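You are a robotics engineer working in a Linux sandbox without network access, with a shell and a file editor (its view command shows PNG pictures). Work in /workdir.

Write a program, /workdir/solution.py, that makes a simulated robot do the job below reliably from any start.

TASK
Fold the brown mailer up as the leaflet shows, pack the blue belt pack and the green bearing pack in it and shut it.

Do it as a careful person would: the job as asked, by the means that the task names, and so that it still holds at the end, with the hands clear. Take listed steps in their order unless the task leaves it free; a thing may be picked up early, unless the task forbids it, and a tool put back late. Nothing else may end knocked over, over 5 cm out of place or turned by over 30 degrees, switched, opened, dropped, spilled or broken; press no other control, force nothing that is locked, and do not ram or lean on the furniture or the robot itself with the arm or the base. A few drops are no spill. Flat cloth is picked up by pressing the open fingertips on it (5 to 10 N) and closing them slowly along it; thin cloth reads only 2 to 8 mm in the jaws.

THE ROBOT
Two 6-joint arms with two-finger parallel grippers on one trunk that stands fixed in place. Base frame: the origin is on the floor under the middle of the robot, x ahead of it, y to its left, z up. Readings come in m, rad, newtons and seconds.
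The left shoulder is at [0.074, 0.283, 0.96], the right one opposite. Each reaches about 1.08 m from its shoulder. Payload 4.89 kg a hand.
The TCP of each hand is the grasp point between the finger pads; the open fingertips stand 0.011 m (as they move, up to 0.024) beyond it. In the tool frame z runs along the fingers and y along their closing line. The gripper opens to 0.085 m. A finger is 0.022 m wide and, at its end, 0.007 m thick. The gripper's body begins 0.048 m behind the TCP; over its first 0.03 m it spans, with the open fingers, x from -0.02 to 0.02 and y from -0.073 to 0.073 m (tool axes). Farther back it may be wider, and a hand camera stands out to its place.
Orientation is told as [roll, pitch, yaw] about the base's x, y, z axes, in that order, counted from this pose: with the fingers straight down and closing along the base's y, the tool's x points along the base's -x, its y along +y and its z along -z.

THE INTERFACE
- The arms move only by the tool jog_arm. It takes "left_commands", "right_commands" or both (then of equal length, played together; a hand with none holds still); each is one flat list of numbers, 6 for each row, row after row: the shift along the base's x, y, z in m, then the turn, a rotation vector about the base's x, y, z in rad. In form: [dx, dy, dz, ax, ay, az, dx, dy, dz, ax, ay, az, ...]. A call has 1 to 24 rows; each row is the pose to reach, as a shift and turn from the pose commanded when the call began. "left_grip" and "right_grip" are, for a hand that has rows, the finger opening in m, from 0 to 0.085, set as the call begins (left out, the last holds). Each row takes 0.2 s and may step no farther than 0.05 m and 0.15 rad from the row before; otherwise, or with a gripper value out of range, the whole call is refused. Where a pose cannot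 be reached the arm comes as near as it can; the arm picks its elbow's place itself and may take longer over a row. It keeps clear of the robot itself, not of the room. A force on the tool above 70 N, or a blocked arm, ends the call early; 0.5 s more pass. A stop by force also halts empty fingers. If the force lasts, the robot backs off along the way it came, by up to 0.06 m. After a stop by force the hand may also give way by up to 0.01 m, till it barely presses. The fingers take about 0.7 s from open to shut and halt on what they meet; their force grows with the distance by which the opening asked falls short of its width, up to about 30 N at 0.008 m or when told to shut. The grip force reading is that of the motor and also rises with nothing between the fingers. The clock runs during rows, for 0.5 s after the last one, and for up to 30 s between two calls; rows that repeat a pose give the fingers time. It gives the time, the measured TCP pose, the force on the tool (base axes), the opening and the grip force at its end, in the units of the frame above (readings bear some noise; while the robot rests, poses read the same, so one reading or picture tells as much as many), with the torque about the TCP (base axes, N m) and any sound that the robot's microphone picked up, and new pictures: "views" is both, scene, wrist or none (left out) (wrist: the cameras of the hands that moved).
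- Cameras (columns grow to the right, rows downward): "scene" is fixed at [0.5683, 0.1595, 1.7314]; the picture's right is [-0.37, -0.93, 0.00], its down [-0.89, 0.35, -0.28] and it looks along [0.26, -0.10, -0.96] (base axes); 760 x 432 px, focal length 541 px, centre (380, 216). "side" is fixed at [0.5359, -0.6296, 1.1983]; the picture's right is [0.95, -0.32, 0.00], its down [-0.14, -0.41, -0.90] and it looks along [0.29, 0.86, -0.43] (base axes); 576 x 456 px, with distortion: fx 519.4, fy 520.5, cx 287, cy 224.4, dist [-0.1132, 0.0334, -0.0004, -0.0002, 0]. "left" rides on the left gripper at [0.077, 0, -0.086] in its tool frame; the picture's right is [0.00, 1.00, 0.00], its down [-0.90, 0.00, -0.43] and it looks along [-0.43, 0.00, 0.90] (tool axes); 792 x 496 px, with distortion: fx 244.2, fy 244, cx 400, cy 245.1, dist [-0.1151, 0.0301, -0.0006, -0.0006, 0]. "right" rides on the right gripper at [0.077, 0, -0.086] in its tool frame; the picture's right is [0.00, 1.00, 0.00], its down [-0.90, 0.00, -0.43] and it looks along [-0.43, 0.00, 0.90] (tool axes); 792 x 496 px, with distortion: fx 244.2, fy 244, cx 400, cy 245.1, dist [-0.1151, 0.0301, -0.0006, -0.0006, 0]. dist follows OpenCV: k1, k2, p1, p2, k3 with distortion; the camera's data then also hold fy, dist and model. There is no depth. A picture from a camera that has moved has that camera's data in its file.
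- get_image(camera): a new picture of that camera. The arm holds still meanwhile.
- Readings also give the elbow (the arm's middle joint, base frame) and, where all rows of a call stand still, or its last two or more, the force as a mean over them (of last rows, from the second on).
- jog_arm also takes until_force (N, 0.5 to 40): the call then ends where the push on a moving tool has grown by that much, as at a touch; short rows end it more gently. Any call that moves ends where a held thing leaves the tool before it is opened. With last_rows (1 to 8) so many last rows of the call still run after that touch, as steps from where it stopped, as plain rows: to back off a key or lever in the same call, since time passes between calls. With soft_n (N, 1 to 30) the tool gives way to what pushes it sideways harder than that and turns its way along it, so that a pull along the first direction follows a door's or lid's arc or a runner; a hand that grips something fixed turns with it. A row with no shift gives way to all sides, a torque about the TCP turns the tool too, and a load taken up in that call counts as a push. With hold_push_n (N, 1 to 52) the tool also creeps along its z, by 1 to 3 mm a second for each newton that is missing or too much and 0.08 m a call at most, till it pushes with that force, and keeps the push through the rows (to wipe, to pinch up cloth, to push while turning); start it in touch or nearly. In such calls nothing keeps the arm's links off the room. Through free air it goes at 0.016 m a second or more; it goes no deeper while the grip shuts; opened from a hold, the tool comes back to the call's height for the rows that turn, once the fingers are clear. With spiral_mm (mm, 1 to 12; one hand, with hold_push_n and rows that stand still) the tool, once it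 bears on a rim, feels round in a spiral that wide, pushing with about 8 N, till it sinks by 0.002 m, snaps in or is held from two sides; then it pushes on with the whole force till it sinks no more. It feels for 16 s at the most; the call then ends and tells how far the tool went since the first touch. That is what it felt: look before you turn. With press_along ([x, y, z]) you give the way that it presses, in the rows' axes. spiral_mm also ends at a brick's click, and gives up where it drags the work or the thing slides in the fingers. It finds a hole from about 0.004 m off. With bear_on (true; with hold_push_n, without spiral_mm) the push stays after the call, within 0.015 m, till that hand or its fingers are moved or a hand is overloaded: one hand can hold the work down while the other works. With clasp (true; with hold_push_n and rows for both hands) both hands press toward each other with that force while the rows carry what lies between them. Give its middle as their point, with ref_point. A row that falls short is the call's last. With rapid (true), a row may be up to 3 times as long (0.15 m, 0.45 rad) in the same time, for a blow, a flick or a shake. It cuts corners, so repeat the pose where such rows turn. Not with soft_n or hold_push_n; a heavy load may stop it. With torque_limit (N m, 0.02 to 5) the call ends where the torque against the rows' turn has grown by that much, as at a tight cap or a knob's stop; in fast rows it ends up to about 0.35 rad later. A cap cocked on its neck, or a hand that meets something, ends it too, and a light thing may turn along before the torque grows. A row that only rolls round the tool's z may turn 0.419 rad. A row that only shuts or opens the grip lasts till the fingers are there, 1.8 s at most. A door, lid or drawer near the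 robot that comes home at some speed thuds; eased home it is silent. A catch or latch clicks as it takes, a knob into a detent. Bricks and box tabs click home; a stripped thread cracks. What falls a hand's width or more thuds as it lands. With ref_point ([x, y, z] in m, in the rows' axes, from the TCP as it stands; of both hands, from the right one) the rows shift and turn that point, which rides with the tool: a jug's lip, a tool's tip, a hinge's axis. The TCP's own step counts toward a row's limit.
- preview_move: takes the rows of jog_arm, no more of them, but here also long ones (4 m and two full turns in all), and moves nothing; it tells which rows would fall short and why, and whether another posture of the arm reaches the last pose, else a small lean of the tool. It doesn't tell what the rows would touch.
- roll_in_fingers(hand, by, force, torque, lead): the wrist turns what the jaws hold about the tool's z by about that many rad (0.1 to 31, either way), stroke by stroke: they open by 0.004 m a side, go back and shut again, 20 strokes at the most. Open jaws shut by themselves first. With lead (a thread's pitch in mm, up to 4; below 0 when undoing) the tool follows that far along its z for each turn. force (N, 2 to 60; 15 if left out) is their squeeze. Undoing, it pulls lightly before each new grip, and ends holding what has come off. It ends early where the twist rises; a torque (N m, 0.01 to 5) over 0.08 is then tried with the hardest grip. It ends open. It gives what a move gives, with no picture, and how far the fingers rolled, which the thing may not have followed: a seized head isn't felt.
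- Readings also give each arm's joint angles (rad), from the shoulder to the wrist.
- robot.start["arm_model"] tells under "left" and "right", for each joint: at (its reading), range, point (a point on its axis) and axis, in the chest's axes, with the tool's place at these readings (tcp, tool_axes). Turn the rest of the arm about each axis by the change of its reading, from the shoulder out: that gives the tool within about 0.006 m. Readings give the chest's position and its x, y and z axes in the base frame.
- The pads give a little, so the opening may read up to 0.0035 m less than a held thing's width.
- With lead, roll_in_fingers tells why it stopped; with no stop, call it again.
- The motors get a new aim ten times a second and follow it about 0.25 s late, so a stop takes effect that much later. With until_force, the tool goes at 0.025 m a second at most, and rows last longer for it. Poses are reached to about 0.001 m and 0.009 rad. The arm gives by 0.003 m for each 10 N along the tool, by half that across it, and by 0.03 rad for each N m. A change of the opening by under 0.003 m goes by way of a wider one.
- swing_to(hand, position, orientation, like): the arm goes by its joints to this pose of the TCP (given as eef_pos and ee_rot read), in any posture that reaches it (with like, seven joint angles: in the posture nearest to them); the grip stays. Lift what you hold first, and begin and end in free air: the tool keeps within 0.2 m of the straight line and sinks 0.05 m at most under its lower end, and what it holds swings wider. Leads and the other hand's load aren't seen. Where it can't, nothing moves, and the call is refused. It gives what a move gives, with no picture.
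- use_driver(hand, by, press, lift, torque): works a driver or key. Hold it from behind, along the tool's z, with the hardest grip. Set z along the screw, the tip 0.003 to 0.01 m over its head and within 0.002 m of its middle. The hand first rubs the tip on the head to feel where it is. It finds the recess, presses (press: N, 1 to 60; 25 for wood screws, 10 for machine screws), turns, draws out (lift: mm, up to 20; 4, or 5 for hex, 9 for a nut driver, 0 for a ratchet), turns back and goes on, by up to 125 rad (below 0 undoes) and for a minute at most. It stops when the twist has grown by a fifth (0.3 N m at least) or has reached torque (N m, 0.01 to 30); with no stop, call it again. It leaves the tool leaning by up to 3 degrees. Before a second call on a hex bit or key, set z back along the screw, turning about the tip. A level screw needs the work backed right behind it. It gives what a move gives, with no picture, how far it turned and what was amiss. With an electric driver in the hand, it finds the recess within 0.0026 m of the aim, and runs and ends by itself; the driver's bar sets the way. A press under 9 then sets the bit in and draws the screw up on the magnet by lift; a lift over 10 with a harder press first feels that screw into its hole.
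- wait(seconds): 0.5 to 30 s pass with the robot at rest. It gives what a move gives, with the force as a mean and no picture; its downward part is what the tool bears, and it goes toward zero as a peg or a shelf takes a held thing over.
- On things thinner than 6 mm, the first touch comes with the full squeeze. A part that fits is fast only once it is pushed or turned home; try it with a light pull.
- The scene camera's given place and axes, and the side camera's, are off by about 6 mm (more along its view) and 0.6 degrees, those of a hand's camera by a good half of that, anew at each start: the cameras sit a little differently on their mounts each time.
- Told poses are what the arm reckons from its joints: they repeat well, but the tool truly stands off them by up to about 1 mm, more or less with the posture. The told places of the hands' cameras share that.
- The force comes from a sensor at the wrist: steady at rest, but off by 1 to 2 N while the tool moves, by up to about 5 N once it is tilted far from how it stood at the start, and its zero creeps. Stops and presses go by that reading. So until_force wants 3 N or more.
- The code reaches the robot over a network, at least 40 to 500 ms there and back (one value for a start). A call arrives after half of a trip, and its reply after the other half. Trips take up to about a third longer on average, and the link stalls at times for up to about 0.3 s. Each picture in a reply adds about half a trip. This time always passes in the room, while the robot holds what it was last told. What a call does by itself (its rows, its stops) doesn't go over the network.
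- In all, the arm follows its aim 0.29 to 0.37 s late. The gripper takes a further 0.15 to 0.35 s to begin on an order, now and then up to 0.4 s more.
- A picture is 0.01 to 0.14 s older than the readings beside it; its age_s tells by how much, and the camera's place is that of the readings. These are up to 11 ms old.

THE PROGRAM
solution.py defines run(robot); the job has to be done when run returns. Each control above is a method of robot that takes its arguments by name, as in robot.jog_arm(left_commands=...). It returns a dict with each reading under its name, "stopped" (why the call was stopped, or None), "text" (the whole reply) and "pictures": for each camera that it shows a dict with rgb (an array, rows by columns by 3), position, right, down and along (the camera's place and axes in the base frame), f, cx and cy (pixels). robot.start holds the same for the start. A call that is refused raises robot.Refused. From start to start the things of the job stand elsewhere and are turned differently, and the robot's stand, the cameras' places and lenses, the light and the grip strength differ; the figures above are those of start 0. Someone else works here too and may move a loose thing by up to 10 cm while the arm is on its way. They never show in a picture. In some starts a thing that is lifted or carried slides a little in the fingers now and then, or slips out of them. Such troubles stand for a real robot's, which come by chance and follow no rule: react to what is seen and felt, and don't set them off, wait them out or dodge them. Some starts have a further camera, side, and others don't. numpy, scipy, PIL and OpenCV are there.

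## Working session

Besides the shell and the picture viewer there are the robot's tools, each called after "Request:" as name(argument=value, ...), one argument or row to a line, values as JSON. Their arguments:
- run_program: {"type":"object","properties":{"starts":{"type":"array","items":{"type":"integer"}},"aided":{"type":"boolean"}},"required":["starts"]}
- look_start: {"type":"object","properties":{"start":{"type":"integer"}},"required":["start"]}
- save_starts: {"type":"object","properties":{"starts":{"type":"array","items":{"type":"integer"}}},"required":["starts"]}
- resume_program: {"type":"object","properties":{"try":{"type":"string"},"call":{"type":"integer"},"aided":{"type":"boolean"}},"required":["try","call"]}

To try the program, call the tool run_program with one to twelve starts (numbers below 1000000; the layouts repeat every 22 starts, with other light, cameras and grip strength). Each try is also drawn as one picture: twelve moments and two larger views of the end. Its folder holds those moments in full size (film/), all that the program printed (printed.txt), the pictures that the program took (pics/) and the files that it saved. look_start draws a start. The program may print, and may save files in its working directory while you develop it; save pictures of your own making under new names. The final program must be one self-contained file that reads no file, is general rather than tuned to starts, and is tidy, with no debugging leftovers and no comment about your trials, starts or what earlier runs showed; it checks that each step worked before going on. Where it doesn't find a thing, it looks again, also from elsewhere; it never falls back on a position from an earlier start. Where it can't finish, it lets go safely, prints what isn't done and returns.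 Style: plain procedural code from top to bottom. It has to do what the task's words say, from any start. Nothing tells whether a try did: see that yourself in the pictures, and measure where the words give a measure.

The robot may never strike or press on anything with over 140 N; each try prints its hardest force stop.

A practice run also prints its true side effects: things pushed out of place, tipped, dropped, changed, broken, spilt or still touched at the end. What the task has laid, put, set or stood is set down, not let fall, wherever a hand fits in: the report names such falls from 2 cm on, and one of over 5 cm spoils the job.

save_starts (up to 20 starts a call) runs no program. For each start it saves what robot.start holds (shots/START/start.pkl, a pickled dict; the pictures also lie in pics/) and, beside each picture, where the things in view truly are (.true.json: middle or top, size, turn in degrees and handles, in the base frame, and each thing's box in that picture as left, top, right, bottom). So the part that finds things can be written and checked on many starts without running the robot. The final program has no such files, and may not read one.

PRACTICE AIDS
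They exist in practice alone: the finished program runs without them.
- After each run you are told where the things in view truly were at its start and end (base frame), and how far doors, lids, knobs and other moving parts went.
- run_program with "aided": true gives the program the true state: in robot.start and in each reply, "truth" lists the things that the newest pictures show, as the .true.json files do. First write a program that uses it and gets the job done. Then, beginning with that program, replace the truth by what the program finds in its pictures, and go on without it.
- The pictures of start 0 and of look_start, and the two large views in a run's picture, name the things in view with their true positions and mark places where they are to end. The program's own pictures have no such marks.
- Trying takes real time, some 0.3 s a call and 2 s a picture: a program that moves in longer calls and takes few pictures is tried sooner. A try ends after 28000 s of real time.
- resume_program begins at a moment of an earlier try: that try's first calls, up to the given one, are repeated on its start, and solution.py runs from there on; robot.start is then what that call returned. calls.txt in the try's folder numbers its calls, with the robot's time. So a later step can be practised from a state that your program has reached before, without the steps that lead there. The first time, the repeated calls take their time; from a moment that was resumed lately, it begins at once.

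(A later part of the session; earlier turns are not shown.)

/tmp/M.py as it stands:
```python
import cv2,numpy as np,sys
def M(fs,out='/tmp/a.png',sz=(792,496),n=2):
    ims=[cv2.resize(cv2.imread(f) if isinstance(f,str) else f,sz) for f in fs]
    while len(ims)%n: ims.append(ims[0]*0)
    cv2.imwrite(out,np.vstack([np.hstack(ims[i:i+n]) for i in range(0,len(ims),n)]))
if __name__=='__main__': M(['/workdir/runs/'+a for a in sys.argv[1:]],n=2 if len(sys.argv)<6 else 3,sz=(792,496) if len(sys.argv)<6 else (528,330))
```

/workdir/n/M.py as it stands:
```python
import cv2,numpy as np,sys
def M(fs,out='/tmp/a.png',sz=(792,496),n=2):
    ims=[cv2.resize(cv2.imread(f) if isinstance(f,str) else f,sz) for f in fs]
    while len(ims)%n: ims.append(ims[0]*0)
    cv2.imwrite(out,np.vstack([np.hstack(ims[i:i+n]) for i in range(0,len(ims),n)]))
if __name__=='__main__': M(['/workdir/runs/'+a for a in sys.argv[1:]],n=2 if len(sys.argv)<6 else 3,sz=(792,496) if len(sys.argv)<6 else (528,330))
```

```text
truly, parts that move: brown mailer left front ear turns from 90 (shut) to 0 (open) degrees: -0 at the start, -10.6 to 162.2 on the way, 89.5 at the end; brown mailer front wall turns from 90 (shut) to 0 (open) degrees: 0 at the start, -0.9 to 139.2 on the way, 84.3 at the end; brown mailer right inner wall turns from 90 (shut) to 0 (open) degrees: 0 at the start, 0 to 109.3 on the way, 89.7 at the end; brown mailer left outer wall turns from 90 (shut) to 0 (open) degrees: -0 at the start, -0 to 90.4 on the way, 89.6 at the end; brown mailer right wall top turns from 90 (shut) to 0 (open) degrees: 0 at the start, 0 to 91.2 on the way, 89.6 at the end; brown mailer left wall top turns from 90 (shut) to 0 (open) degrees: 0 at the start, 0 to 81.3 on the way, 78.5 at the end; brown mailer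 left inner wall turns from 90 (shut) to 0 (open) degrees: 0 at the start, 0 to 120.3 on the way, 100.7 at the end; brown mailer right outer wall turns from 90 (shut) to 0 (open) degrees: -0 at the start, -0 to 90.4 on the way, 89.5 at the end
The mailer is folded, packed and shut.

start 27: the program ran to its end; ended at 560 s after 251 calls; force stops 0; side effects: none; picture: runs/047_start27/film.png
truly, at the start (base frame, m): brown mailer middle [0.722, 0.198, 0.741], turned -109.0 degrees; blue belt pack middle [0.972, 0.399, 0.748], turned 59.0 degrees; brown mailer inside top [0.725, 0.197, 0.743], turned -109.0 degrees; green bearing pack middle [0.895, -0.048, 0.748], turned -104.0 degrees; brown mailer right inner wall middle [0.659, 0.023, 0.741], turned to 0.0 degrees (shut 90.0, open 0.0); brown mailer front wall middle [0.641, 0.227, 0.741], turned to 0.0 degrees (shut 90.0, open 0.0); brown mailer left front ear middle [0.681, 0.335, 0.741], turned to -0.0 degrees (shut 90.0, open 0.0); brown mailer right wall top middle [0.67, 0.052, 0.741], turned to 0.0 degrees (shut 90.0, open 0.0); green cloth middle [0.738, -0.299, 0.755], its own corners [[0.784, -0.255, 0.741], [0.672, -0.286, 0.741], [0.655, -0.357, 0.741], [0.863, -0.326, 0.741]], 30% lying open; brown mailer right outer wall middle [0.681, 0.083, 0.741], turned to -0.0 degrees (shut 90.0, open 0.0); brown mailer right front ear middle [0.604, 0.118, 0.741], turned to -0.0 degrees (shut 90.0, open 0.0); brown mailer left outer wall middle [0.762, 0.314, 0.741], turned to -0.0 degrees (shut 90.0, open 0.0); brown mailer left wall top middle [0.773, 0.345, 0.741], turned to 0.0 degrees (shut 90.0, open 0.0); brown mailer right back ear middle [0.763, 0.062, 0.741], turned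 to 0.0 degrees (shut 90.0, open 0.0); brown mailer left inner wall middle [0.784, 0.374, 0.741], turned to 0.0 degrees (shut 90.0, open 0.0); purple dusting nozzle middle [0.902, -0.205, 0.779], turned -90.0 degrees
truly, at the end (base frame, m): brown mailer middle [0.678, 0.164, 0.741], turned -88.0 degrees; blue belt pack middle [0.708, 0.164, 0.751], turned 92.0 degrees; brown mailer inside top [0.682, 0.164, 0.743], turned -88.0 degrees; green bearing pack middle [0.655, 0.163, 0.751], turned -88.0 degrees; brown mailer right wall top middle [0.681, 0.074, 0.799], turned to 92.1 degrees (shut 90.0, open 0.0); brown mailer left wall top middle [0.675, 0.254, 0.8], turned to 88.8 degrees (shut 90.0, open 0.0); brown mailer right outer wall middle [0.681, 0.07, 0.771], turned to 89.5 degrees (shut 90.0, open 0.0); brown mailer left outer wall middle [0.674, 0.257, 0.771], turned to 89.5 degrees (shut 90.0, open 0.0); brown mailer right lid wing middle [0.681, 0.083, 0.776], turned to 92.3 degrees (shut 90.0, open 0.0); brown mailer right inner wall middle [0.681, 0.078, 0.771], turned to 87.2 degrees (shut 90.0, open 0.0); brown mailer left lid wing middle [0.675, 0.246, 0.776], turned to 90.8 degrees (shut 90.0, open 0.0); brown mailer right front ear middle [0.647, 0.073, 0.771], turned to 89.5 degrees (shut 90.0, open 0.0); brown mailer left inner wall middle [0.675, 0.25, 0.771], turned to 90.5 degrees (shut 90.0, open 0.0); brown mailer right back ear middle [0.712, 0.075, 0.769], turned to 89.5 degrees (shut 90.0, open 0.0); brown mailer left back ear middle [0.706, 0.255, 0.769], turned to 89.5 degrees (shut 90.0, open 0.0); brown mailer left front ear middle [0.641, 0.253, 0.771], turned to 89.5 degrees (shut 90.0, open 0.0)
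truly, parts that move: brown mailer right inner wall turns from 90 (shut) to 0 (open) degrees: 0 at the start, 0 to 109.6 on the way, 87.2 at the end; brown mailer front wall turns from 90 (shut) to 0 (open) degrees: 0 at the start, -1.1 to 141.4 on the way, 85.4 at the end; brown mailer left front ear turns from 90 (shut) to 0 (open) degrees: -0 at the start, -16.6 to 156.8 on the way, 89.5 at the end; brown mailer right wall top turns from 90 (shut) to 0 (open) degrees: 0 at the start, 0 to 97.6 on the way, 92.1 at the end; brown mailer right outer wall turns from 90 (shut) to 0 (open) degrees: -0 at the start, -0.3 to 90.4 on the way, 89.5 at the end; brown mailer right front ear turns from 90 (shut) to 0 (open) degrees: -0 at the start, -16.6 to 157.1 on the way, 89.5 at the end; brown mailer left outer wall turns from 90 (shut) to 0 (open) degrees: -0 at the start, -0 to 90.3 on the way, 89.5 at the end; brown mailer left wall top turns from 90 (shut) to 0 (open) degrees: 0 at the start, 0 to 90.6 on the way, 88.8 at the end
The mailer is folded, packed and shut.

start 29: the program ran to its end; ended at 498 s after 238 calls; force stops 0; side effects: none; picture: runs/047_start29/film.png
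truly, at the start (base frame, m): brown mailer middle [0.751, 0.106, 0.741], turned -95.0 degrees; blue belt pack middle [0.933, 0.372, 0.748], turned -41.0 degrees; brown mailer inside top [0.755, 0.106, 0.743], turned -95.0 degrees; green bearing pack middle [0.914, -0.151, 0.748], turned 3.0 degrees; brown mailer left front ear middle [0.677, 0.228, 0.741], turned to -0.0 degrees (shut 90.0, open 0.0); brown mailer left inner wall middle [0.767, 0.292, 0.741], turned to 0.0 degrees (shut 90.0, open 0.0); brown mailer left wall top middle [0.764, 0.261, 0.741], turned to 0.0 degrees (shut 90.0, open 0.0); brown mailer right front ear middle [0.657, -0.001, 0.741], turned to -0.0 degrees (shut 90.0, open 0.0); brown mailer left outer wall middle [0.761, 0.228, 0.741], turned to -0.0 degrees (shut 90.0, open 0.0); brown mailer right inner wall middle [0.735, -0.08, 0.741], turned to 0.0 degrees (shut 90.0, open 0.0); brown mailer right wall top middle [0.738, -0.048, 0.741], turned to 0.0 degrees (shut 90.0, open 0.0); brown mailer front wall middle [0.666, 0.114, 0.741], turned to 0.0 degrees (shut 90.0, open 0.0); brown mailer right outer wall middle [0.74, -0.016, 0.741], turned to -0.0 degrees (shut 90.0, open 0.0); brown mailer left back ear middle [0.845, 0.213, 0.741], turned to 0.0 degrees (shut 90.0, open 0.0); green cloth middle [0.738, -0.399, 0.755], its own corners [[0.784, -0.355, 0.741], [0.672, -0.386, 0.741], [0.655, -0.457, 0.741], [0.863, -0.426, 0.741]], 30% lying open; brown mailer back wall middle [0.836, 0.099, 0.741], turned to -0.0 degrees (shut 90.0, open 0.0)
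truly, at the end (base frame, m): brown mailer middle [0.681, 0.112, 0.741], turned -88.0 degrees; blue belt pack middle [0.71, 0.114, 0.751], turned -88.0 degrees; brown mailer inside top [0.685, 0.112, 0.743], turned -88.0 degrees; green bearing pack middle [0.66, 0.113, 0.751], turned 92.0 degrees; brown mailer right wall top middle [0.684, 0.022, 0.799], turned to 92.4 degrees (shut 90.0, open 0.0); brown mailer left wall top middle [0.678, 0.202, 0.8], turned to 89.1 degrees (shut 90.0, open 0.0); brown mailer right outer wall middle [0.684, 0.019, 0.771], turned to 89.5 degrees (shut 90.0, open 0.0); brown mailer left outer wall middle [0.678, 0.206, 0.771], turned to 89.5 degrees (shut 90.0, open 0.0); brown mailer right lid wing middle [0.684, 0.031, 0.776], turned to 91.4 degrees (shut 90.0, open 0.0); brown mailer left lid wing middle [0.679, 0.194, 0.776], turned to 89.1 degrees (shut 90.0, open 0.0); brown mailer right inner wall middle [0.684, 0.026, 0.771], turned to 86.9 degrees (shut 90.0, open 0.0); brown mailer left inner wall middle [0.678, 0.199, 0.771], turned to 90.1 degrees (shut 90.0, open 0.0); brown mailer right front ear middle [0.65, 0.021, 0.771], turned to 89.5 degrees (shut 90.0, open 0.0); brown mailer right back ear middle [0.715, 0.023, 0.769], turned to 89.5 degrees (shut 90.0, open 0.0); brown mailer left back ear middle [0.709, 0.203, 0.769], turned to 89.5 degrees (shut 90.0, open 0.0); brown mailer left front ear middle [0.644, 0.201, 0.771], turned to 89.5 degrees (shut 90.0, open 0.0)
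truly, parts that move: brown mailer left front ear turns from 90 (shut) to 0 (open) degrees: -0 at the start, -23 to 160.3 on the way, 89.5 at the end; brown mailer left inner wall turns from 90 (shut) to 0 (open) degrees: 0 at the start, 0 to 109 on the way, 90.1 at the end; brown mailer left wall top turns from 90 (shut) to 0 (open) degrees: 0 at the start, 0 to 91.6 on the way, 89.1 at the end; brown mailer right front ear turns from 90 (shut) to 0 (open) degrees: -0 at the start, -23 to 156.4 on the way, 89.5 at the end; brown mailer left outer wall turns from 90 (shut) to 0 (open) degrees: -0 at the start, -0 to 90.4 on the way, 89.5 at the end; brown mailer right inner wall turns from 90 (shut) to 0 (open) degrees: 0 at the start, 0 to 108.7 on the way, 86.9 at the end; brown mailer right wall top turns from 90 (shut) to 0 (open) degrees: 0 at the start, 0 to 97.4 on the way, 92.4 at the end; brown mailer front wall turns from 90 (shut) to 0 (open) degrees: 0 at the start, -1 to 143.5 on the way, 85.4 at the end
The mailer is folded, packed and shut.

start 30: the program ran to its end; ended at 518 s after 242 calls; force stops 0; side effects: none; picture: runs/047_start30/film.png
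truly, at the start (base frame, m): brown mailer middle [0.727, 0.124, 0.741], turned -66.0 degrees; blue belt pack middle [0.843, 0.401, 0.748], turned 65.0 degrees; brown mailer inside top [0.731, 0.125, 0.743], turned -66.0 degrees; green bearing pack middle [0.976, 0.019, 0.748], turned -65.0 degrees; brown mailer right front ear middle [0.696, -0.015, 0.741], turned to -0.0 degrees (shut 90.0, open 0.0); brown mailer left inner wall middle [0.652, 0.295, 0.741], turned to 0.0 degrees (shut 90.0, open 0.0); brown mailer left wall top middle [0.665, 0.266, 0.741], turned to 0.0 degrees (shut 90.0, open 0.0); brown mailer front wall middle [0.649, 0.09, 0.741], turned to 0.0 degrees (shut 90.0, open 0.0); brown mailer left outer wall middle [0.678, 0.236, 0.741], turned to -0.0 degrees (shut 90.0, open 0.0); brown mailer left back ear middle [0.758, 0.263, 0.741], turned to 0.0 degrees (shut 90.0, open 0.0); brown mailer right wall top middle [0.789, -0.018, 0.741], turned to 0.0 degrees (shut 90.0, open 0.0); brown mailer right inner wall middle [0.802, -0.047, 0.741], turned to 0.0 degrees (shut 90.0, open 0.0); brown mailer right outer wall middle [0.776, 0.011, 0.741], turned to -0.0 degrees (shut 90.0, open 0.0); green cloth middle [0.738, -0.349, 0.755], its own corners [[0.784, -0.305, 0.741], [0.672, -0.336, 0.741], [0.655, -0.407, 0.741], [0.863, -0.376, 0.741]], 30% lying open; brown mailer left front ear middle [0.604, 0.195, 0.741], turned to -0.0 degrees (shut 90.0, open 0.0); brown mailer left lid wing middle [0.842, 0.286, 0.741], turned to 0.0 degrees (shut 90.0, open 0.0)
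truly, at the end (base frame, m): brown mailer middle [0.673, 0.167, 0.741], turned -87.0 degrees; blue belt pack middle [0.704, 0.171, 0.751], turned 94.0 degrees; brown mailer inside top [0.677, 0.168, 0.743], turned -87.0 degrees; green bearing pack middle [0.654, 0.167, 0.751], turned -86.0 degrees; brown mailer right wall top middle [0.679, 0.077, 0.799], turned to 92.9 degrees (shut 90.0, open 0.0); brown mailer left wall top middle [0.668, 0.257, 0.799], turned to 92.5 degrees (shut 90.0, open 0.0); brown mailer right outer wall middle [0.679, 0.074, 0.771], turned to 89.5 degrees (shut 90.0, open 0.0); brown mailer left outer wall middle [0.668, 0.261, 0.771], turned to 89.5 degrees (shut 90.0, open 0.0); brown mailer right lid wing middle [0.678, 0.086, 0.776], turned to 91.1 degrees (shut 90.0, open 0.0); brown mailer right inner wall middle [0.678, 0.081, 0.771], turned to 86.4 degrees (shut 90.0, open 0.0); brown mailer right front ear middle [0.645, 0.075, 0.771], turned to 89.5 degrees (shut 90.0, open 0.0); brown mailer left lid wing middle [0.669, 0.249, 0.776], turned to 89.5 degrees (shut 90.0, open 0.0); brown mailer right back ear middle [0.71, 0.079, 0.769], turned to 89.5 degrees (shut 90.0, open 0.0); brown mailer left inner wall middle [0.668, 0.254, 0.771], turned to 86.8 degrees (shut 90.0, open 0.0); brown mailer left back ear middle [0.699, 0.259, 0.769], turned to 89.5 degrees (shut 90.0, open 0.0); brown mailer left front ear middle [0.635, 0.255, 0.771], turned to 89.5 degrees (shut 90.0, open 0.0)
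truly, parts that move: brown mailer right front ear turns from 90 (shut) to 0 (open) degrees: -0 at the start, -15.5 to 160 on the way, 89.5 at the end; brown mailer left inner wall turns from 90 (shut) to 0 (open) degrees: 0 at the start, 0 to 108.9 on the way, 86.8 at the end; brown mailer left wall top turns from 90 (shut) to 0 (open) degrees: 0 at the start, 0 to 99.4 on the way, 92.5 at the end; brown mailer front wall turns from 90 (shut) to 0 (open) degrees: 0 at the start, -0.9 to 141.1 on the way, 85.9 at the end; brown mailer left outer wall turns from 90 (shut) to 0 (open) degrees: -0 at the start, -0 to 90.4 on the way, 89.5 at the end; brown mailer left back ear turns from 90 (shut) to 0 (open) degrees: 0 at the start, -17.2 to 157 on the way, 89.5 at the end; brown mailer right wall top turns from 90 (shut) to 0 (open) degrees: 0 at the start, 0 to 99.1 on the way, 92.9 at the end; brown mailer right inner wall turns from 90 (shut) to 0 (open) degrees: 0 at the start, 0 to 108.2 on the way, 86.4 at the end
The mailer is folded, packed and shut.

start 32: the program ran to its end; ended at 467 s after 242 calls; force stops 0; side effects: none; picture: runs/047_start32/film.png
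truly, at the start (base frame, m): brown mailer middle [0.734, 0.095, 0.741], turned -89.0 degrees; blue belt pack middle [0.884, 0.345, 0.748], turned -12.0 degrees; brown mailer inside top [0.738, 0.095, 0.743], turned -89.0 degrees; green bearing pack middle [0.975, -0.192, 0.748], turned 111.0 degrees; brown mailer left front ear middle [0.648, 0.208, 0.741], turned to -0.0 degrees (shut 90.0, open 0.0); brown mailer left inner wall middle [0.731, 0.281, 0.741], turned to 0.0 degrees (shut 90.0, open 0.0); brown mailer left wall top middle [0.731, 0.249, 0.741], turned to 0.0 degrees (shut 90.0, open 0.0); brown mailer left outer wall middle [0.732, 0.217, 0.741], turned to -0.0 degrees (shut 90.0, open 0.0); brown mailer front wall middle [0.649, 0.093, 0.741], turned to 0.0 degrees (shut 90.0, open 0.0); brown mailer right front ear middle [0.653, -0.022, 0.741], turned to -0.0 degrees (shut 90.0, open 0.0); brown mailer right inner wall middle [0.738, -0.092, 0.741], turned to 0.0 degrees (shut 90.0, open 0.0); brown mailer right wall top middle [0.737, -0.06, 0.741], turned to 0.0 degrees (shut 90.0, open 0.0); brown mailer left back ear middle [0.816, 0.211, 0.741], turned to 0.0 degrees (shut 90.0, open 0.0); brown mailer right outer wall middle [0.737, -0.028, 0.741], turned to -0.0 degrees (shut 90.0, open 0.0); green cloth middle [0.738, -0.449, 0.755], its own corners [[0.784, -0.405, 0.741], [0.672, -0.436, 0.741], [0.655, -0.507, 0.741], [0.863, -0.476, 0.741]], 30% lying open; brown mailer back wall middle [0.82, 0.096, 0.741], turned to -0.0 degrees (shut 90.0, open 0.0)
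truly, at the end (base frame, m): brown mailer middle [0.676, 0.08, 0.741], turned -89.0 degrees; blue belt pack middle [0.706, 0.081, 0.751], turned -89.0 degrees; brown mailer inside top [0.68, 0.08, 0.743], turned -89.0 degrees; green bearing pack middle [0.656, 0.078, 0.751], turned 92.0 degrees; brown mailer left wall top middle [0.674, 0.17, 0.8], turned to 87.8 degrees (shut 90.0, open 0.0); brown mailer right wall top middle [0.677, -0.011, 0.799], turned to 92.2 degrees (shut 90.0, open 0.0); brown mailer left outer wall middle [0.674, 0.173, 0.771], turned to 89.5 degrees (shut 90.0, open 0.0); brown mailer right outer wall middle [0.677, -0.014, 0.771], turned to 89.5 degrees (shut 90.0, open 0.0); brown mailer left lid wing middle [0.675, 0.162, 0.776], turned to 89.1 degrees (shut 90.0, open 0.0); brown mailer left inner wall middle [0.674, 0.166, 0.771], turned to 91.4 degrees (shut 90.0, open 0.0); brown mailer left back ear middle [0.705, 0.17, 0.769], turned to 89.5 degrees (shut 90.0, open 0.0); brown mailer right lid wing middle [0.677, -0.002, 0.776], turned to 90.6 degrees (shut 90.0, open 0.0); brown mailer left front ear middle [0.64, 0.169, 0.771], turned to 89.5 degrees (shut 90.0, open 0.0); brown mailer right inner wall middle [0.677, -0.007, 0.771], turned to 87.0 degrees (shut 90.0, open 0.0); brown mailer right front ear middle [0.643, -0.011, 0.771], turned to 89.5 degrees (shut 90.0, open 0.0); brown mailer right back ear middle [0.708, -0.01, 0.769], turned to 89.5 degrees (shut 90.0, open 0.0)
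truly, parts that move: brown mailer left front ear turns from 90 (shut) to 0 (open) degrees: -0 at the start, -18.4 to 158.7 on the way, 89.5 at the end; brown mailer left inner wall turns from 90 (shut) to 0 (open) degrees: 0 at the start, 0 to 109.4 on the way, 91.4 at the end; brown mailer left wall top turns from 90 (shut) to 0 (open) degrees: 0 at the start, 0 to 90.1 on the way, 87.8 at the end; brown mailer left outer wall turns from 90 (shut) to 0 (open) degrees: -0 at the start, -0 to 90.4 on the way, 89.5 at the end; brown mailer front wall turns from 90 (shut) to 0 (open) degrees: 0 at the start, -0.8 to 141.8 on the way, 85 at the end; brown mailer right front ear turns from 90 (shut) to 0 (open) degrees: -0 at the start, -18.4 to 155.9 on the way, 89.5 at the end; brown mailer right inner wall turns from 90 (shut) to 0 (open) degrees: 0 at the start, 0 to 109.8 on the way, 87 at the end; brown mailer right wall top turns from 90 (shut) to 0 (open) degrees: 0 at the start, 0 to 95.6 on the way, 92.2 at the end
The mailer is folded, packed and shut.

start 33: the program ran to its end; ended at 516 s after 249 calls; force stops 0; side effects: none; picture: runs/047_start33/film.png
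truly, at the start (base frame, m): brown mailer middle [0.759, 0.139, 0.741], turned -90.0 degrees; blue belt pack middle [0.844, 0.421, 0.748], turned -76.0 degrees; brown mailer inside top [0.763, 0.139, 0.743], turned -90.0 degrees; green bearing pack middle [0.917, -0.093, 0.748], turned -117.0 degrees; brown mailer right front ear middle [0.675, 0.024, 0.741], turned to -0.0 degrees (shut 90.0, open 0.0); brown mailer right inner wall middle [0.759, -0.048, 0.741], turned to 0.0 degrees (shut 90.0, open 0.0); brown mailer right wall top middle [0.759, -0.016, 0.741], turned to 0.0 degrees (shut 90.0, open 0.0); brown mailer right outer wall middle [0.759, 0.016, 0.741], turned to -0.0 degrees (shut 90.0, open 0.0); brown mailer front wall middle [0.674, 0.139, 0.741], turned to 0.0 degrees (shut 90.0, open 0.0)
truly, at the end (base frame, m): brown mailer middle [0.681, 0.163, 0.741], turned -88.0 degrees; blue belt pack middle [0.71, 0.164, 0.751], turned -87.0 degrees; brown mailer inside top [0.685, 0.163, 0.743], turned -88.0 degrees; green bearing pack middle [0.66, 0.162, 0.751], turned -87.0 degrees; brown mailer left wall top middle [0.677, 0.253, 0.8], turned to 80.5 degrees (shut 90.0, open 0.0); brown mailer right wall top middle [0.685, 0.072, 0.8], turned to 88.3 degrees (shut 90.0, open 0.0); brown mailer left outer wall middle [0.677, 0.256, 0.771], turned to 89.6 degrees (shut 90.0, open 0.0); brown mailer right outer wall middle [0.685, 0.069, 0.771], turned to 89.5 degrees (shut 90.0, open 0.0); brown mailer left lid wing middle [0.677, 0.245, 0.776], turned to 89.0 degrees (shut 90.0, open 0.0); brown mailer left inner wall middle [0.677, 0.249, 0.772], turned to 98.7 degrees (shut 90.0, open 0.0); brown mailer right lid wing middle [0.684, 0.081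, 0.776], turned to 90.1 degrees (shut 90.0, open 0.0); brown mailer left back ear middle [0.708, 0.254, 0.769], turned to 89.5 degrees (shut 90.0, open 0.0); brown mailer right inner wall middle [0.684, 0.076, 0.771], turned to 91.0 degrees (shut 90.0, open 0.0); brown mailer right front ear middle [0.65, 0.071, 0.772], turned to 89.4 degrees (shut 90.0, open 0.0); brown mailer right back ear middle [0.716, 0.074, 0.769], turned to 89.5 degrees (shut 90.0, open 0.0); brown mailer left front ear middle [0.642, 0.251, 0.772], turned to 89.5 degrees (shut 90.0, open 0.0)
truly, parts that move: brown mailer right front ear turns from 90 (shut) to 0 (open) degrees: -0 at the start, -25.3 to 154.2 on the way, 89.4 at the end; brown mailer right inner wall turns from 90 (shut) to 0 (open) degrees: 0 at the start, 0 to 110.2 on the way, 91 at the end; brown mailer right wall top turns from 90 (shut) to 0 (open) degrees: 0 at the start, 0 to 90 on the way, 88.3 at the end; brown mailer right outer wall turns from 90 (shut) to 0 (open) degrees: -0 at the start, -0 to 90.4 on the way, 89.5 at the end; brown mailer front wall turns from 90 (shut) to 0 (open) degrees: 0 at the start, -1 to 144.4 on the way, 84.1 at the end; brown mailer left front ear turns from 90 (shut) to 0 (open) degrees: -0 at the start, -25.3 to 158.2 on the way, 89.5 at the end; brown mailer left outer wall turns from 90 (shut) to 0 (open) degrees: -0 at the start, -0 to 90.3 on the way, 89.6 at the end; brown mailer left wall top turns from 90 (shut) to 0 (open) degrees: 0 at the start, 0 to 83 on the way, 80.5 at the end
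The mailer is folded, packed and shut.

start 35: the program ran to its end; ended at 555 s after 241 calls; force stops 0; side effects: none; picture: runs/047_start35/film.png
truly, at the start (base frame, m): brown mailer middle [0.749, 0.162, 0.741], turned -101.0 degrees; blue belt pack middle [0.938, 0.381, 0.748], turned 65.0 degrees; brown mailer inside top [0.753, 0.162, 0.743], turned -101.0 degrees; green bearing pack middle [0.956, -0.12, 0.748], turned -61.0 degrees; brown mailer left front ear middle [0.689, 0.291, 0.741], turned to -0.0 degrees (shut 90.0, open 0.0); brown mailer front wall middle [0.666, 0.179, 0.741], turned to 0.0 degrees (shut 90.0, open 0.0); brown mailer left outer wall middle [0.773, 0.282, 0.741], turned to -0.0 degrees (shut 90.0, open 0.0); brown mailer left wall top middle [0.78, 0.314, 0.741], turned to 0.0 degrees (shut 90.0, open 0.0); brown mailer left inner wall middle [0.786, 0.345, 0.741], turned to 0.0 degrees (shut 90.0, open 0.0); brown mailer right front ear middle [0.644, 0.066, 0.741], turned to -0.0 degrees (shut 90.0, open 0.0); brown mailer left back ear middle [0.854, 0.258, 0.741], turned to 0.0 degrees (shut 90.0, open 0.0); brown mailer right outer wall middle [0.725, 0.042, 0.741], turned to -0.0 degrees (shut 90.0, open 0.0)
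truly, at the end (base frame, m): brown mailer middle [0.681, 0.138, 0.741], turned -88.0 degrees; blue belt pack middle [0.713, 0.139, 0.751], turned 92.0 degrees; brown mailer inside top [0.685, 0.138, 0.743], turned -88.0 degrees; green bearing pack middle [0.657, 0.139, 0.751], turned -88.0 degrees; brown mailer left wall top middle [0.678, 0.228, 0.799], turned to 91.0 degrees (shut 90.0, open 0.0); brown mailer right wall top middle [0.684, 0.048, 0.799], turned to 92.9 degrees (shut 90.0, open 0.0); brown mailer left outer wall middle [0.678, 0.232, 0.771], turned to 89.5 degrees (shut 90.0, open 0.0); brown mailer right outer wall middle [0.684, 0.045, 0.771], turned to 89.5 degrees (shut 90.0, open 0.0); brown mailer left lid wing middle [0.679, 0.22, 0.776], turned to 91.1 degrees (shut 90.0, open 0.0); brown mailer left back ear middle [0.709, 0.229, 0.769], turned to 89.5 degrees (shut 90.0, open 0.0); brown mailer left inner wall middle [0.678, 0.224, 0.771], turned to 88.3 degrees (shut 90.0, open 0.0); brown mailer right lid wing middle [0.684, 0.057, 0.776], turned to 92.1 degrees (shut 90.0, open 0.0); brown mailer right inner wall middle [0.684, 0.052, 0.771], turned to 86.4 degrees (shut 90.0, open 0.0); brown mailer right front ear middle [0.65, 0.047, 0.771], turned to 89.5 degrees (shut 90.0, open 0.0); brown mailer right back ear middle [0.715, 0.049, 0.769], turned to 89.5 degrees (shut 90.0, open 0.0); brown mailer left front ear middle [0.644, 0.227, 0.771], turned to 89.5 degrees (shut 90.0, open 0.0)
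truly, parts that move: brown mailer left front ear turns from 90 (shut) to 0 (open) degrees: -0 at the start, -24 to 158.9 on the way, 89.5 at the end; brown mailer front wall turns from 90 (shut) to 0 (open) degrees: 0 at the start, -1 to 144 on the way, 85.5 at the end; brown mailer left outer wall turns from 90 (shut) to 0 (open) degrees: -0 at the start, -0 to 90.4 on the way, 89.5 at the end; brown mailer left wall top turns from 90 (shut) to 0 (open) degrees: 0 at the start, 0 to 94.5 on the way, 91 at the end; brown mailer left inner wall turns from 90 (shut) to 0 (open) degrees: 0 at the start, 0 to 109.8 on the way, 88.3 at the end; brown mailer right front ear turns from 90 (shut) to 0 (open) degrees: -0 at the start, -24 to 155 on the way, 89.5 at the end; brown mailer left back ear turns from 90 (shut) to 0 (open) degrees: 0 at the start, -15.7 to 159.7 on the way, 89.5 at the end; brown mailer right outer wall turns from 90 (shut) to 0 (open) degrees: -0 at the start, -0 to 90.4 on the way, 89.5 at the end
The mailer is folded, packed and shut.

start 39: the program ran to its end; ended at 537 s after 229 calls; force stops 0; side effects: none; picture: runs/047_start39/film.png
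truly, at the start (base frame, m): brown mailer middle [0.767, 0.057, 0.741], turned -119.0 degrees; blue belt pack middle [0.936, 0.29, 0.748], turned 0.0 degrees; brown mailer inside top [0.77, 0.055, 0.743], turned -119.0 degrees; green bearing pack middle [0.927, -0.266, 0.748], turned 49.0 degrees; brown mailer left front ear middle [0.749, 0.198, 0.741], turned to -0.0 degrees (shut 90.0, open 0.0); brown mailer front wall middle [0.692, 0.099, 0.741], turned to 0.0 degrees (shut 90.0, open 0.0); brown mailer right front ear middle [0.637, -0.002, 0.741], turned to -0.0 degrees (shut 90.0, open 0.0); brown mailer left outer wall middle [0.827, 0.163, 0.741], turned to -0.0 degrees (shut 90.0, open 0.0); brown mailer left wall top middle [0.842, 0.192, 0.741], turned to 0.0 degrees (shut 90.0, open 0.0); brown mailer left inner wall middle [0.858, 0.219, 0.741], turned to 0.0 degrees (shut 90.0, open 0.0); brown mailer right outer wall middle [0.706, -0.05, 0.741], turned to -0.0 degrees (shut 90.0, open 0.0)
truly, at the end (base frame, m): brown mailer middle [0.677, 0.078, 0.741], turned -89.0 degrees; blue belt pack middle [0.706, 0.079, 0.751], turned 91.0 degrees; brown mailer inside top [0.681, 0.078, 0.743], turned -89.0 degrees; green bearing pack middle [0.655, 0.077, 0.751], turned 93.0 degrees; brown mailer left wall top middle [0.674, 0.168, 0.799], turned to 90.7 degrees (shut 90.0, open 0.0); brown mailer right wall top middle [0.679, -0.012, 0.799], turned to 92.7 degrees (shut 90.0, open 0.0); brown mailer left outer wall middle [0.674, 0.171, 0.771], turned to 89.5 degrees (shut 90.0, open 0.0); brown mailer right outer wall middle [0.679, -0.016, 0.771], turned to 89.5 degrees (shut 90.0, open 0.0); brown mailer left lid wing middle [0.675, 0.159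, 0.776], turned to 91.5 degrees (shut 90.0, open 0.0); brown mailer left inner wall middle [0.674, 0.164, 0.771], turned to 88.6 degrees (shut 90.0, open 0.0); brown mailer right lid wing middle [0.679, -0.004, 0.776], turned to 91.1 degrees (shut 90.0, open 0.0); brown mailer left back ear middle [0.705, 0.169, 0.769], turned to 89.5 degrees (shut 90.0, open 0.0); brown mailer right inner wall middle [0.679, -0.008, 0.771], turned to 86.6 degrees (shut 90.0, open 0.0); brown mailer right front ear middle [0.645, -0.013, 0.771], turned to 89.5 degrees (shut 90.0, open 0.0); brown mailer left front ear middle [0.64, 0.167, 0.771], turned to 89.5 degrees (shut 90.0, open 0.0); brown mailer right back ear middle [0.71, -0.011, 0.769], turned to 89.5 degrees (shut 90.0, open 0.0)
truly, parts that move: brown mailer left front ear turns from 90 (shut) to 0 (open) degrees: -0 at the start, -16.5 to 158.8 on the way, 89.5 at the end; brown mailer front wall turns from 90 (shut) to 0 (open) degrees: 0 at the start, -0.9 to 141.8 on the way, 85.5 at the end; brown mailer right front ear turns from 90 (shut) to 0 (open) degrees: -0 at the start, -16.5 to 153.3 on the way, 89.5 at the end; brown mailer left outer wall turns from 90 (shut) to 0 (open) degrees: -0 at the start, -0 to 90.4 on the way, 89.5 at the end; brown mailer left wall top turns from 90 (shut) to 0 (open) degrees: 0 at the start, 0 to 94.2 on the way, 90.7 at the end; brown mailer left inner wall turns from 90 (shut) to 0 (open) degrees: 0 at the start, 0 to 109.4 on the way, 88.6 at the end; brown mailer right outer wall turns from 90 (shut) to 0 (open) degrees: -0 at the start, -0 to 90.4 on the way, 89.5 at the end; brown mailer right inner wall turns from 90 (shut) to 0 (open) degrees: 0 at the start, 0 to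 109.1 on the way, 86.6 at the end
The mailer is folded, packed and shut.

start 40: the program ran to its end; ended at 496 s after 241 calls; force stops 0; side effects: none; picture: runs/047_start40/film.png
truly, at the start (base frame, m): brown mailer middle [0.781, 0.16, 0.741], turned -71.0 degrees; blue belt pack middle [0.965, 0.397, 0.748], turned 168.0 degrees; brown mailer inside top [0.785, 0.162, 0.743], turned -71.0 degrees; green bearing pack middle [1.032, -0.019, 0.748], turned -159.0 degrees; brown mailer left front ear middle [0.665, 0.242, 0.741], turned to -0.0 degrees (shut 90.0, open 0.0); brown mailer left inner wall middle [0.722, 0.337, 0.741], turned to 0.0 degrees (shut 90.0, open 0.0); brown mailer right front ear middle [0.738, 0.025, 0.741], turned to -0.0 degrees (shut 90.0, open 0.0); brown mailer left wall top middle [0.732, 0.307, 0.741], turned to 0.0 degrees (shut 90.0, open 0.0); brown mailer left outer wall middle [0.742, 0.276, 0.741], turned to -0.0 degrees (shut 90.0, open 0.0); brown mailer right inner wall middle [0.841, -0.017, 0.741], turned to 0.0 degrees (shut 90.0, open 0.0); brown mailer right wall top middle [0.831, 0.014, 0.741], turned to 0.0 degrees (shut 90.0, open 0.0); brown mailer right outer wall middle [0.82, 0.044, 0.741], turned to -0.0 degrees (shut 90.0, open 0.0); brown mailer front wall middle [0.701, 0.133, 0.741], turned to 0.0 degrees (shut 90.0, open 0.0); brown mailer left back ear middle [0.825, 0.296, 0.741], turned to 0.0 degrees (shut 90.0, open 0.0); brown mailer right back ear middle [0.898, 0.078, 0.741], turned to 0.0 degrees (shut 90.0, open 0.0); green cloth middle [0.788, -0.399, 0.755], its own corners [[0.834, -0.355, 0.741], [0.722, -0.386, 0.741], [0.705, -0.457, 0.741], [0.913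, -0.426, 0.741]], 30% lying open
truly, at the end (base frame, m): brown mailer middle [0.729, 0.15, 0.741], turned -90.0 degrees; blue belt pack middle [0.757, 0.15, 0.751], turned 90.0 degrees; brown mailer inside top [0.733, 0.15, 0.743], turned -90.0 degrees; green bearing pack middle [0.705, 0.15, 0.751], turned -90.0 degrees; brown mailer left wall top middle [0.729, 0.24, 0.8], turned to 81.8 degrees (shut 90.0, open 0.0); brown mailer right wall top middle [0.729, 0.059, 0.8], turned to 87.6 degrees (shut 90.0, open 0.0); brown mailer left outer wall middle [0.729, 0.243, 0.771], turned to 89.6 degrees (shut 90.0, open 0.0); brown mailer right outer wall middle [0.729, 0.056, 0.771], turned to 89.5 degrees (shut 90.0, open 0.0); brown mailer left lid wing middle [0.729, 0.232, 0.776], turned to 89.5 degrees (shut 90.0, open 0.0); brown mailer left inner wall middle [0.729, 0.236, 0.772], turned to 97.4 degrees (shut 90.0, open 0.0); brown mailer left front ear middle [0.694, 0.24, 0.772], turned to 89.5 degrees (shut 90.0, open 0.0); brown mailer left back ear middle [0.76, 0.24, 0.769], turned to 89.5 degrees (shut 90.0, open 0.0); brown mailer right lid wing middle [0.729, 0.068, 0.776], turned to 91.3 degrees (shut 90.0, open 0.0); brown mailer right inner wall middle [0.729, 0.063, 0.771], turned to 91.7 degrees (shut 90.0, open 0.0); brown mailer right front ear middle [0.694, 0.06, 0.772], turned to 89.4 degrees (shut 90.0, open 0.0); brown mailer right back ear middle [0.76, 0.06, 0.769], turned to 89.5 degrees (shut 90.0, open 0.0)
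truly, parts that move: brown mailer left front ear turns from 90 (shut) to 0 (open) degrees: -0 at the start, -18.4 to 159.1 on the way, 89.5 at the end; brown mailer left inner wall turns from 90 (shut) to 0 (open) degrees: 0 at the start, 0 to 120.3 on the way, 97.4 at the end; brown mailer right front ear turns from 90 (shut) to 0 (open) degrees: -0 at the start, -18.4 to 153.7 on the way, 89.4 at the end; brown mailer left wall top turns from 90 (shut) to 0 (open) degrees: 0 at the start, 0 to 84.4 on the way, 81.8 at the end; brown mailer left outer wall turns from 90 (shut) to 0 (open) degrees: -0 at the start, -0 to 90.4 on the way, 89.6 at the end; brown mailer right inner wall turns from 90 (shut) to 0 (open) degrees: 0 at the start, 0 to 109.9 on the way, 91.7 at the end; brown mailer right wall top turns from 90 (shut) to 0 (open) degrees: 0 at the start, 0 to 89.8 on the way, 87.6 at the end; brown mailer right outer wall turns from 90 (shut) to 0 (open) degrees: -0 at the start, -0.4 to 90.4 on the way, 89.5 at the end
The mailer is folded, packed and shut.

start 41: the program ran to its end; ended at 549 s after 243 calls; force stops 0; side effects: none; picture: runs/047_start41/film.png
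truly, at the start (base frame, m): brown mailer middle [0.726, 0.112, 0.741], turned -103.0 degrees; blue belt pack middle [0.964, 0.332, 0.748], turned 106.0 degrees; brown mailer inside top [0.73, 0.111, 0.743], turned -103.0 degrees; green bearing pack middle [1.054, -0.146, 0.748], turned 34.0 degrees; brown mailer left front ear middle [0.671, 0.244, 0.741], turned to -0.0 degrees (shut 90.0, open 0.0); brown mailer right inner wall middle [0.682, -0.069, 0.741], turned to 0.0 degrees (shut 90.0, open 0.0); brown mailer left inner wall middle [0.769, 0.294, 0.741], turned to 0.0 degrees (shut 90.0, open 0.0); brown mailer left wall top middle [0.762, 0.263, 0.741], turned to 0.0 degrees (shut 90.0, open 0.0); brown mailer right wall top middle [0.69, -0.038, 0.741], turned to 0.0 degrees (shut 90.0, open 0.0); brown mailer right front ear middle [0.617, 0.02, 0.741], turned to -0.0 degrees (shut 90.0, open 0.0); brown mailer left outer wall middle [0.754, 0.231, 0.741], turned to -0.0 degrees (shut 90.0, open 0.0); brown mailer right outer wall middle [0.697, -0.007, 0.741], turned to -0.0 degrees (shut 90.0, open 0.0); brown mailer front wall middle [0.643, 0.132, 0.741], turned to 0.0 degrees (shut 90.0, open 0.0); brown mailer right back ear middle [0.781, -0.019, 0.741], turned to 0.0 degrees (shut 90.0, open 0.0); brown mailer left back ear middle [0.834, 0.204, 0.741], turned to 0.0 degrees (shut 90.0, open 0.0); green cloth middle [0.738, -0.399, 0.755], its own corners [[0.784, -0.355, 0.741], [0.672, -0.386, 0.741], [0.655, -0.457, 0.741], [0.863, -0.426, 0.741]], 30% lying open
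truly, at the end (base frame, m): brown mailer middle [0.679, 0.094, 0.741], turned -89.0 degrees; blue belt pack middle [0.707, 0.094, 0.751], turned 91.0 degrees; brown mailer inside top [0.683, 0.095, 0.743], turned -89.0 degrees; green bearing pack middle [0.662, 0.095, 0.751], turned 92.0 degrees; brown mailer right wall top middle [0.68, 0.004, 0.799], turned to 92.7 degrees (shut 90.0, open 0.0); brown mailer left wall top middle [0.677, 0.185, 0.8], turned to 87.6 degrees (shut 90.0, open 0.0); brown mailer right outer wall middle [0.68, 0.001, 0.771], turned to 89.5 degrees (shut 90.0, open 0.0); brown mailer left outer wall middle [0.677, 0.188, 0.771], turned to 89.5 degrees (shut 90.0, open 0.0); brown mailer right lid wing middle [0.68, 0.013, 0.776], turned to 90.9 degrees (shut 90.0, open 0.0); brown mailer left lid wing middle [0.677, 0.176, 0.776], turned to 90.2 degrees (shut 90.0, open 0.0); brown mailer left inner wall middle [0.677, 0.181, 0.771], turned to 91.6 degrees (shut 90.0, open 0.0); brown mailer right inner wall middle [0.68, 0.008, 0.771], turned to 86.6 degrees (shut 90.0, open 0.0); brown mailer right front ear middle [0.647, 0.004, 0.771], turned to 89.5 degrees (shut 90.0, open 0.0); brown mailer left front ear middle [0.643, 0.184, 0.771], turned to 89.5 degrees (shut 90.0, open 0.0); brown mailer right back ear middle [0.711, 0.005, 0.769], turned to 89.5 degrees (shut 90.0, open 0.0); brown mailer left back ear middle [0.708, 0.185, 0.769], turned to 89.5 degrees (shut 90.0, open 0.0)
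truly, parts that move: brown mailer left front ear turns from 90 (shut) to 0 (open) degrees: -0 at the start, -26.2 to 159.4 on the way, 89.5 at the end; brown mailer right inner wall turns from 90 (shut) to 0 (open) degrees: 0 at the start, 0 to 109.5 on the way, 86.6 at the end; brown mailer left inner wall turns from 90 (shut) to 0 (open) degrees: 0 at the start, 0 to 109.7 on the way, 91.6 at the end; brown mailer left wall top turns from 90 (shut) to 0 (open) degrees: 0 at the start, 0 to 89.7 on the way, 87.6 at the end; brown mailer right wall top turns from 90 (shut) to 0 (open) degrees: 0 at the start, 0 to 97.3 on the way, 92.7 at the end; brown mailer right front ear turns from 90 (shut) to 0 (open) degrees: -0 at the start, -26.2 to 157.1 on the way, 89.5 at the end; brown mailer left outer wall turns from 90 (shut) to 0 (open) degrees: -0 at the start, -0 to 90.3 on the way, 89.5 at the end; brown mailer right outer wall turns from 90 (shut) to 0 (open) degrees: -0 at the start, -0 to 90.4 on the way, 89.5 at the end
The mailer is folded, packed and shut.
```

```bash
cd /workdir; for r in runs/047_*; do b=$(basename $r); echo -n "${b:9} "; grep -E "shut_lid" $r/log.txt | awk 'NR>=5&&NR<=7{print $4,$5,$6,$7,$8,$9,$10}' | tr '\n' '|'; grep -c "LOOK.*is_shut" $r/log.txt; done; for r in runs/047_*; do b=$(basename $r); echo -n "${b:9} "; grep -B1 "== roll_left" $r/log.txt | grep -oE "off.* back=[0-9()]+" | tr '\n' ' ';  grep -E "hold_ears R" $r/log.txt | tail -1 | awk '{print $4,$5,$6}' | tr '\n' ' '; grep -B1 "== roll_right" $r/log.txt | grep -oE "front=.*" | sed -E 's/ (lw|rw|lid|rfe|rbe)=[-0-9()]+//g' | tr '\n' ' '; grep -E "heard" $r/log.txt | sed -E 's/^(#[0-9]+) [0-9]+s ([a-z_/]+) .*heard:/\1 \2/' | tr '\n' ';'; echo; done; ./lg 047_start26 '== roll_left'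 26 | tail -15
```

```text
23 L(-19.9 -19.7 67.4) F(-2 -0 5) w73.3/3|L(-19.4 -27.9 67.1) F(-0 -0 0) w70.7/0|L(-20.7 -37.5 64.6) F(-1 1 2) w71.3/2|1
25 L(-20.7 -16.8 71.3) F(-1 7 6) w72.8/8|L(-21.3 -23.0 69.1) F(-0 -1 -0) w70.0/0|L(-19.3 -37.0 64.5) F(0 3 3) w70.7/2|1
26 L(-20.6 -18.8 69.0) F(0 5 5) w71.6/4|L(-20.8 -37.8 65.2) F(0 2 2) w70.9/2|L(-20.5 -35.9 56.8) F(-2 2 9) w72.4/3|1
27 L(-21.0 -17.0 70.0) F(-0 6 8) w72.8/9|L(-21.2 -26.4 71.5) F(0 0 0) w84.8/0|L(-19.5 -37.3 65.4) F(0 2 3) w71.2/1|1
29 L(-20.9 -18.0 70.4) F(0 4 7) w72.9/7|L(-21.3 -22.8 70.3) F(-0 0 0) w79.7/0|L(-19.6 -36.2 66.0) F(0 3 3) w71.3/2|1
30 L(-20.0 -16.8 71.4) F(-2 7 6) w72.5/8|L(-19.8 -23.5 72.3) F(0 -0 -0) w79.2/0|L(-20.3 -36.4 64.5) F(0 3 3) w71.3/2|1
32 L(-20.1 -17.5 70.3) F(0 7 6) w72.9/9|L(-20.7 -22.4 68.7) F(0 0 -0) w70.4/0|L(-19.6 -36.5 65.5) F(0 3 2) w71.3/2|1
33 L(-19.9 -16.2 71.1) F(-1 9 7) w72.5/10|L(-20.0 -27.4 67.5) F(-0 0 0) w70.4/0|L(-20.1 -36.5 66.2) F(-0 3 3) w70.7/2|1
35 L(-20.7 -16.1 72.1) F(-1 8 7) w72.6/10|L(-21.3 -27.3 69.5) F(-0 -1 1) w69.5/0|L(-19.7 -37.5 63.8) F(-1 2 3) w69.9/1|1
39 L(-19.8 -16.8 71.0) F(1 7 6) w72.5/9|L(-20.6 -24.5 69.0) F(-0 1 -0) w69.9/0|L(-20.2 -36.7 65.2) F(0 3 2) w70.4/2|1
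40 L(-20.8 -18.0 70.8) F(2 4 6) w72.4/8|L(-20.8 -21.5 68.5) F(2 0 -0) w70.4/0|L(-19.8 -37.3 65.4) F(1 2 4) w71.2/2|1
41 L(-20.5 -18.4 71.2) F(-0 4 6) w71.5/8|L(-20.4 -22.9 74.1) F(-0 0 -0) w84.5/0|L(-19.9 -37.3 64.5) F(-0 4 3) w70.5/1|1
23 off(1.2 0.3 0.0 t0) front=83 back=92 R(90.8 10.2 9.6) front=84 back=90 #108 latch_side click, click;#133 latch_side click, click;
25 off(1.7 0.6 0.2 t0) front=82(86) back=90(87) R(91.1 10.9 9.6) front=84 back=90 #106 pres/latch_side click, click;#132 latch_side click, click;
26 off(-0.0 6.0 1.3 t0) front=79(87) back=92(86) R(91.0 9.1 9.0) front=84 back=86 lt=81(90) li=99(90) #109 pres/latch_side click, click;#133 latch_side click, click | TOUCH;
27 off(1.5 -0.9 0.1 t0) front=84 back=92 R(90.6 9.6 9.9) front=84(87) back=91(87) #107 latch_side click, click;#133 latch_side click, click;
29 off(2.0 -0.3 -0.0 t0) front=83 back=89 R(90.1 10.6 9.2) front=84 back=89 #104 latch_side click, click | TOUCH;#132 latch_side click, click;
30 off(0.7 0.5 0.2 t0) front=86 back=91 R(90.9 9.9 9.2) front=86 back=91 #103 latch_side click, click;#131 latch_side click, click;
32 off(-0.3 1.7 0.3 t0) front=82(86) back=91(88) R(90.2 10.0 9.2) front=84 back=91 #107 latch_side click, click;#132 latch_side click, click | TOUCH;
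33 off(-0.1 -1.8 0.2 t1) front=82 back=92 R(87.7 11.6 10.3) front=84 back=84 lt=83(90) li=98(90) #115 pres/latch_side click, click;#141 pres/latch_side click, click;
35 off(0.2 -1.6 0.3 t1) front=85(88) back=91 R(88.5 10.5 12.2) front=85 back=91 #111 latch_side click, click | TOUCH;#138 latch_side click, click;
39 off(-0.1 -1.1 -0.2 t0) front=85 back=91 R(90.2 10.0 9.0) front=85 back=91(88) #105 latch_side click, click | TOUCH;#132 latch_side click, click | TOUCH;
40 off(0.3 2.5 1.5 t0) front=81(88) back=92(85) R(91.0 9.5 8.8) front=84 back=84(80) lt=84(90) li=97(90) #108 pres/latch_side click, click;#133 pres/latch_side click, click;
41 off(1.3 -0.4 0.1 t0) front=84 back=92 R(90.8 9.9 10.5) front=84 back=91 #104 latch_side click, click | TOUCH;#132 latch_side click, click;
#100 229s wrap_side L(-83.7 -4.1 12.9) F(3 0 3) w23.8/2 
#101 230s wrap_side L(-86.8 -4.2 12.5) F(-2 1 1) w13.0/22 stopped in row 3 (left hand): the held thing left the tool
#102 232s wrap_side L(-88.5 -3.5 14.6) F(-2 2 -1) w9.7/23 
#103 234s latch_side L(-88.0 -3.5 14.5) F(-0 1 1) w13.0/2 
#104 237s latch_side L(-87.3 33.8 34.3) F(-1 -0 2) w14.0/1 
#105 238s latch_side L(-87.7 33.2 24.2) F(-1 -0 3) w14.0/1 TOUCH
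#106 241s latch_side L(-88.1 34.1 24.3) F(-3 1 2) w9.4/11 
#107 243s pres/latch_side L(-88.1 34.1 24.0) F(-3 0 24) w9.4/11 
#108 245s latch_side R(90.3 10.3 10.4) F(0 -0 -1) w24.1/0 
#109 247s pres/latch_side L(-88.0 33.9 21.2) F(-4 1 45) w9.7/11 heard: click, click
#110 254s pres/latch_side L(-87.6 33.6 21.3) F(-2 1 8) w9.7/12 
#111 258s free_ears R(200.0 -0.2 136.7) F(0 -0 -0) w24.1/0 
   LOOK #112 roll_left ok=1 a=0.81 (640 89 -93.2) off(-2.4 1.5 0.1 t0) front=84 back=86 lid=-56 lt=81(90) li=99(90) lw=48 rw=53(55)
== roll_right call 112 edge 31.7 -3.0
The mailer is folded, packed and shut.
```

```bash
cd /workdir && ./lg 046_start10 '#243' 30; ls runs/046_start10/*.png; python3 n/M.py 046_start10/d246_left.png 046_start10/d247_right.png 046_start10/d261_left.png 046_start10/d262_right.png
```

```text
/workdir/runs/046_start10
#243 540s shut_lid L(-199.7 -0.8 142.7) F(-0 -1 1) w70.6/0 
#244 542s ease/free_box R(98.3 -14.7 64.6) F(-1 1 -0) w0.0/15 
#245 546s free_box R(199.5 0.6 134.6) F(-1 0 -0) w0.0/15 
   LOOK #247 is_shut ok=0 a=0.93 (666 81 -84.2) off(-1.1 0.5 0.1 t0) flap=63(54)
#248 552s hold_box R(97.8 -15.3 66.1) F(-0 1 1) w0.0/15 
#249 553s bear/hold_box R(98.1 -14.8 57.8) F(1 1 1) w0.0/18 TOUCH
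#250 556s pres/hold_box R(97.7 -14.8 57.4) F(1 -4 19) w0.0/18 
#251 560s shut_lid L(-19.3 -8.0 143.7) F(-0 -1 1) w85.3/0 
#252 563s shut_lid L(-19.6 -52.7 109.7) F(1 0 2) w78.5/1 
#253 565s shut_lid L(-19.9 -52.8 107.7) F(0 0 2) w70.9/1 
#254 568s shut_lid L(-19.8 -8.0 79.4) F(-0 -4 2) w71.3/2 
#255 570s shut_lid L(-19.4 -19.8 67.7) F(-0 3 5) w71.3/3 
#256 574s shut_lid L(-19.5 -38.1 63.2) F(0 0 2) w69.8/1 
#257 575s shut_lid L(-19.6 -35.1 55.8) F(-1 2 12) w72.0/5 
#258 580s shut_lid L(-199.5 -1.0 142.6) F(0 -1 0) w69.5/0 
#259 581s ease/free_box R(98.0 -14.8 64.3) F(-0 1 -0) w0.0/15 
#260 585s free_box R(200.3 0.0 135.5) F(-1 -0 -0) w0.0/15 
   LOOK #262 is_shut ok=1 a=0.93 (666 82 -84.0) off(-1.0 0.4 0.1 t0) back=91
END cpu 3
The mailer is folded, packed and shut.
runs/046_start10/d246_left.png
runs/046_start10/d247_right.png
runs/046_start10/d261_left.png
runs/046_start10/d262_right.png
runs/046_start10/film.png
```

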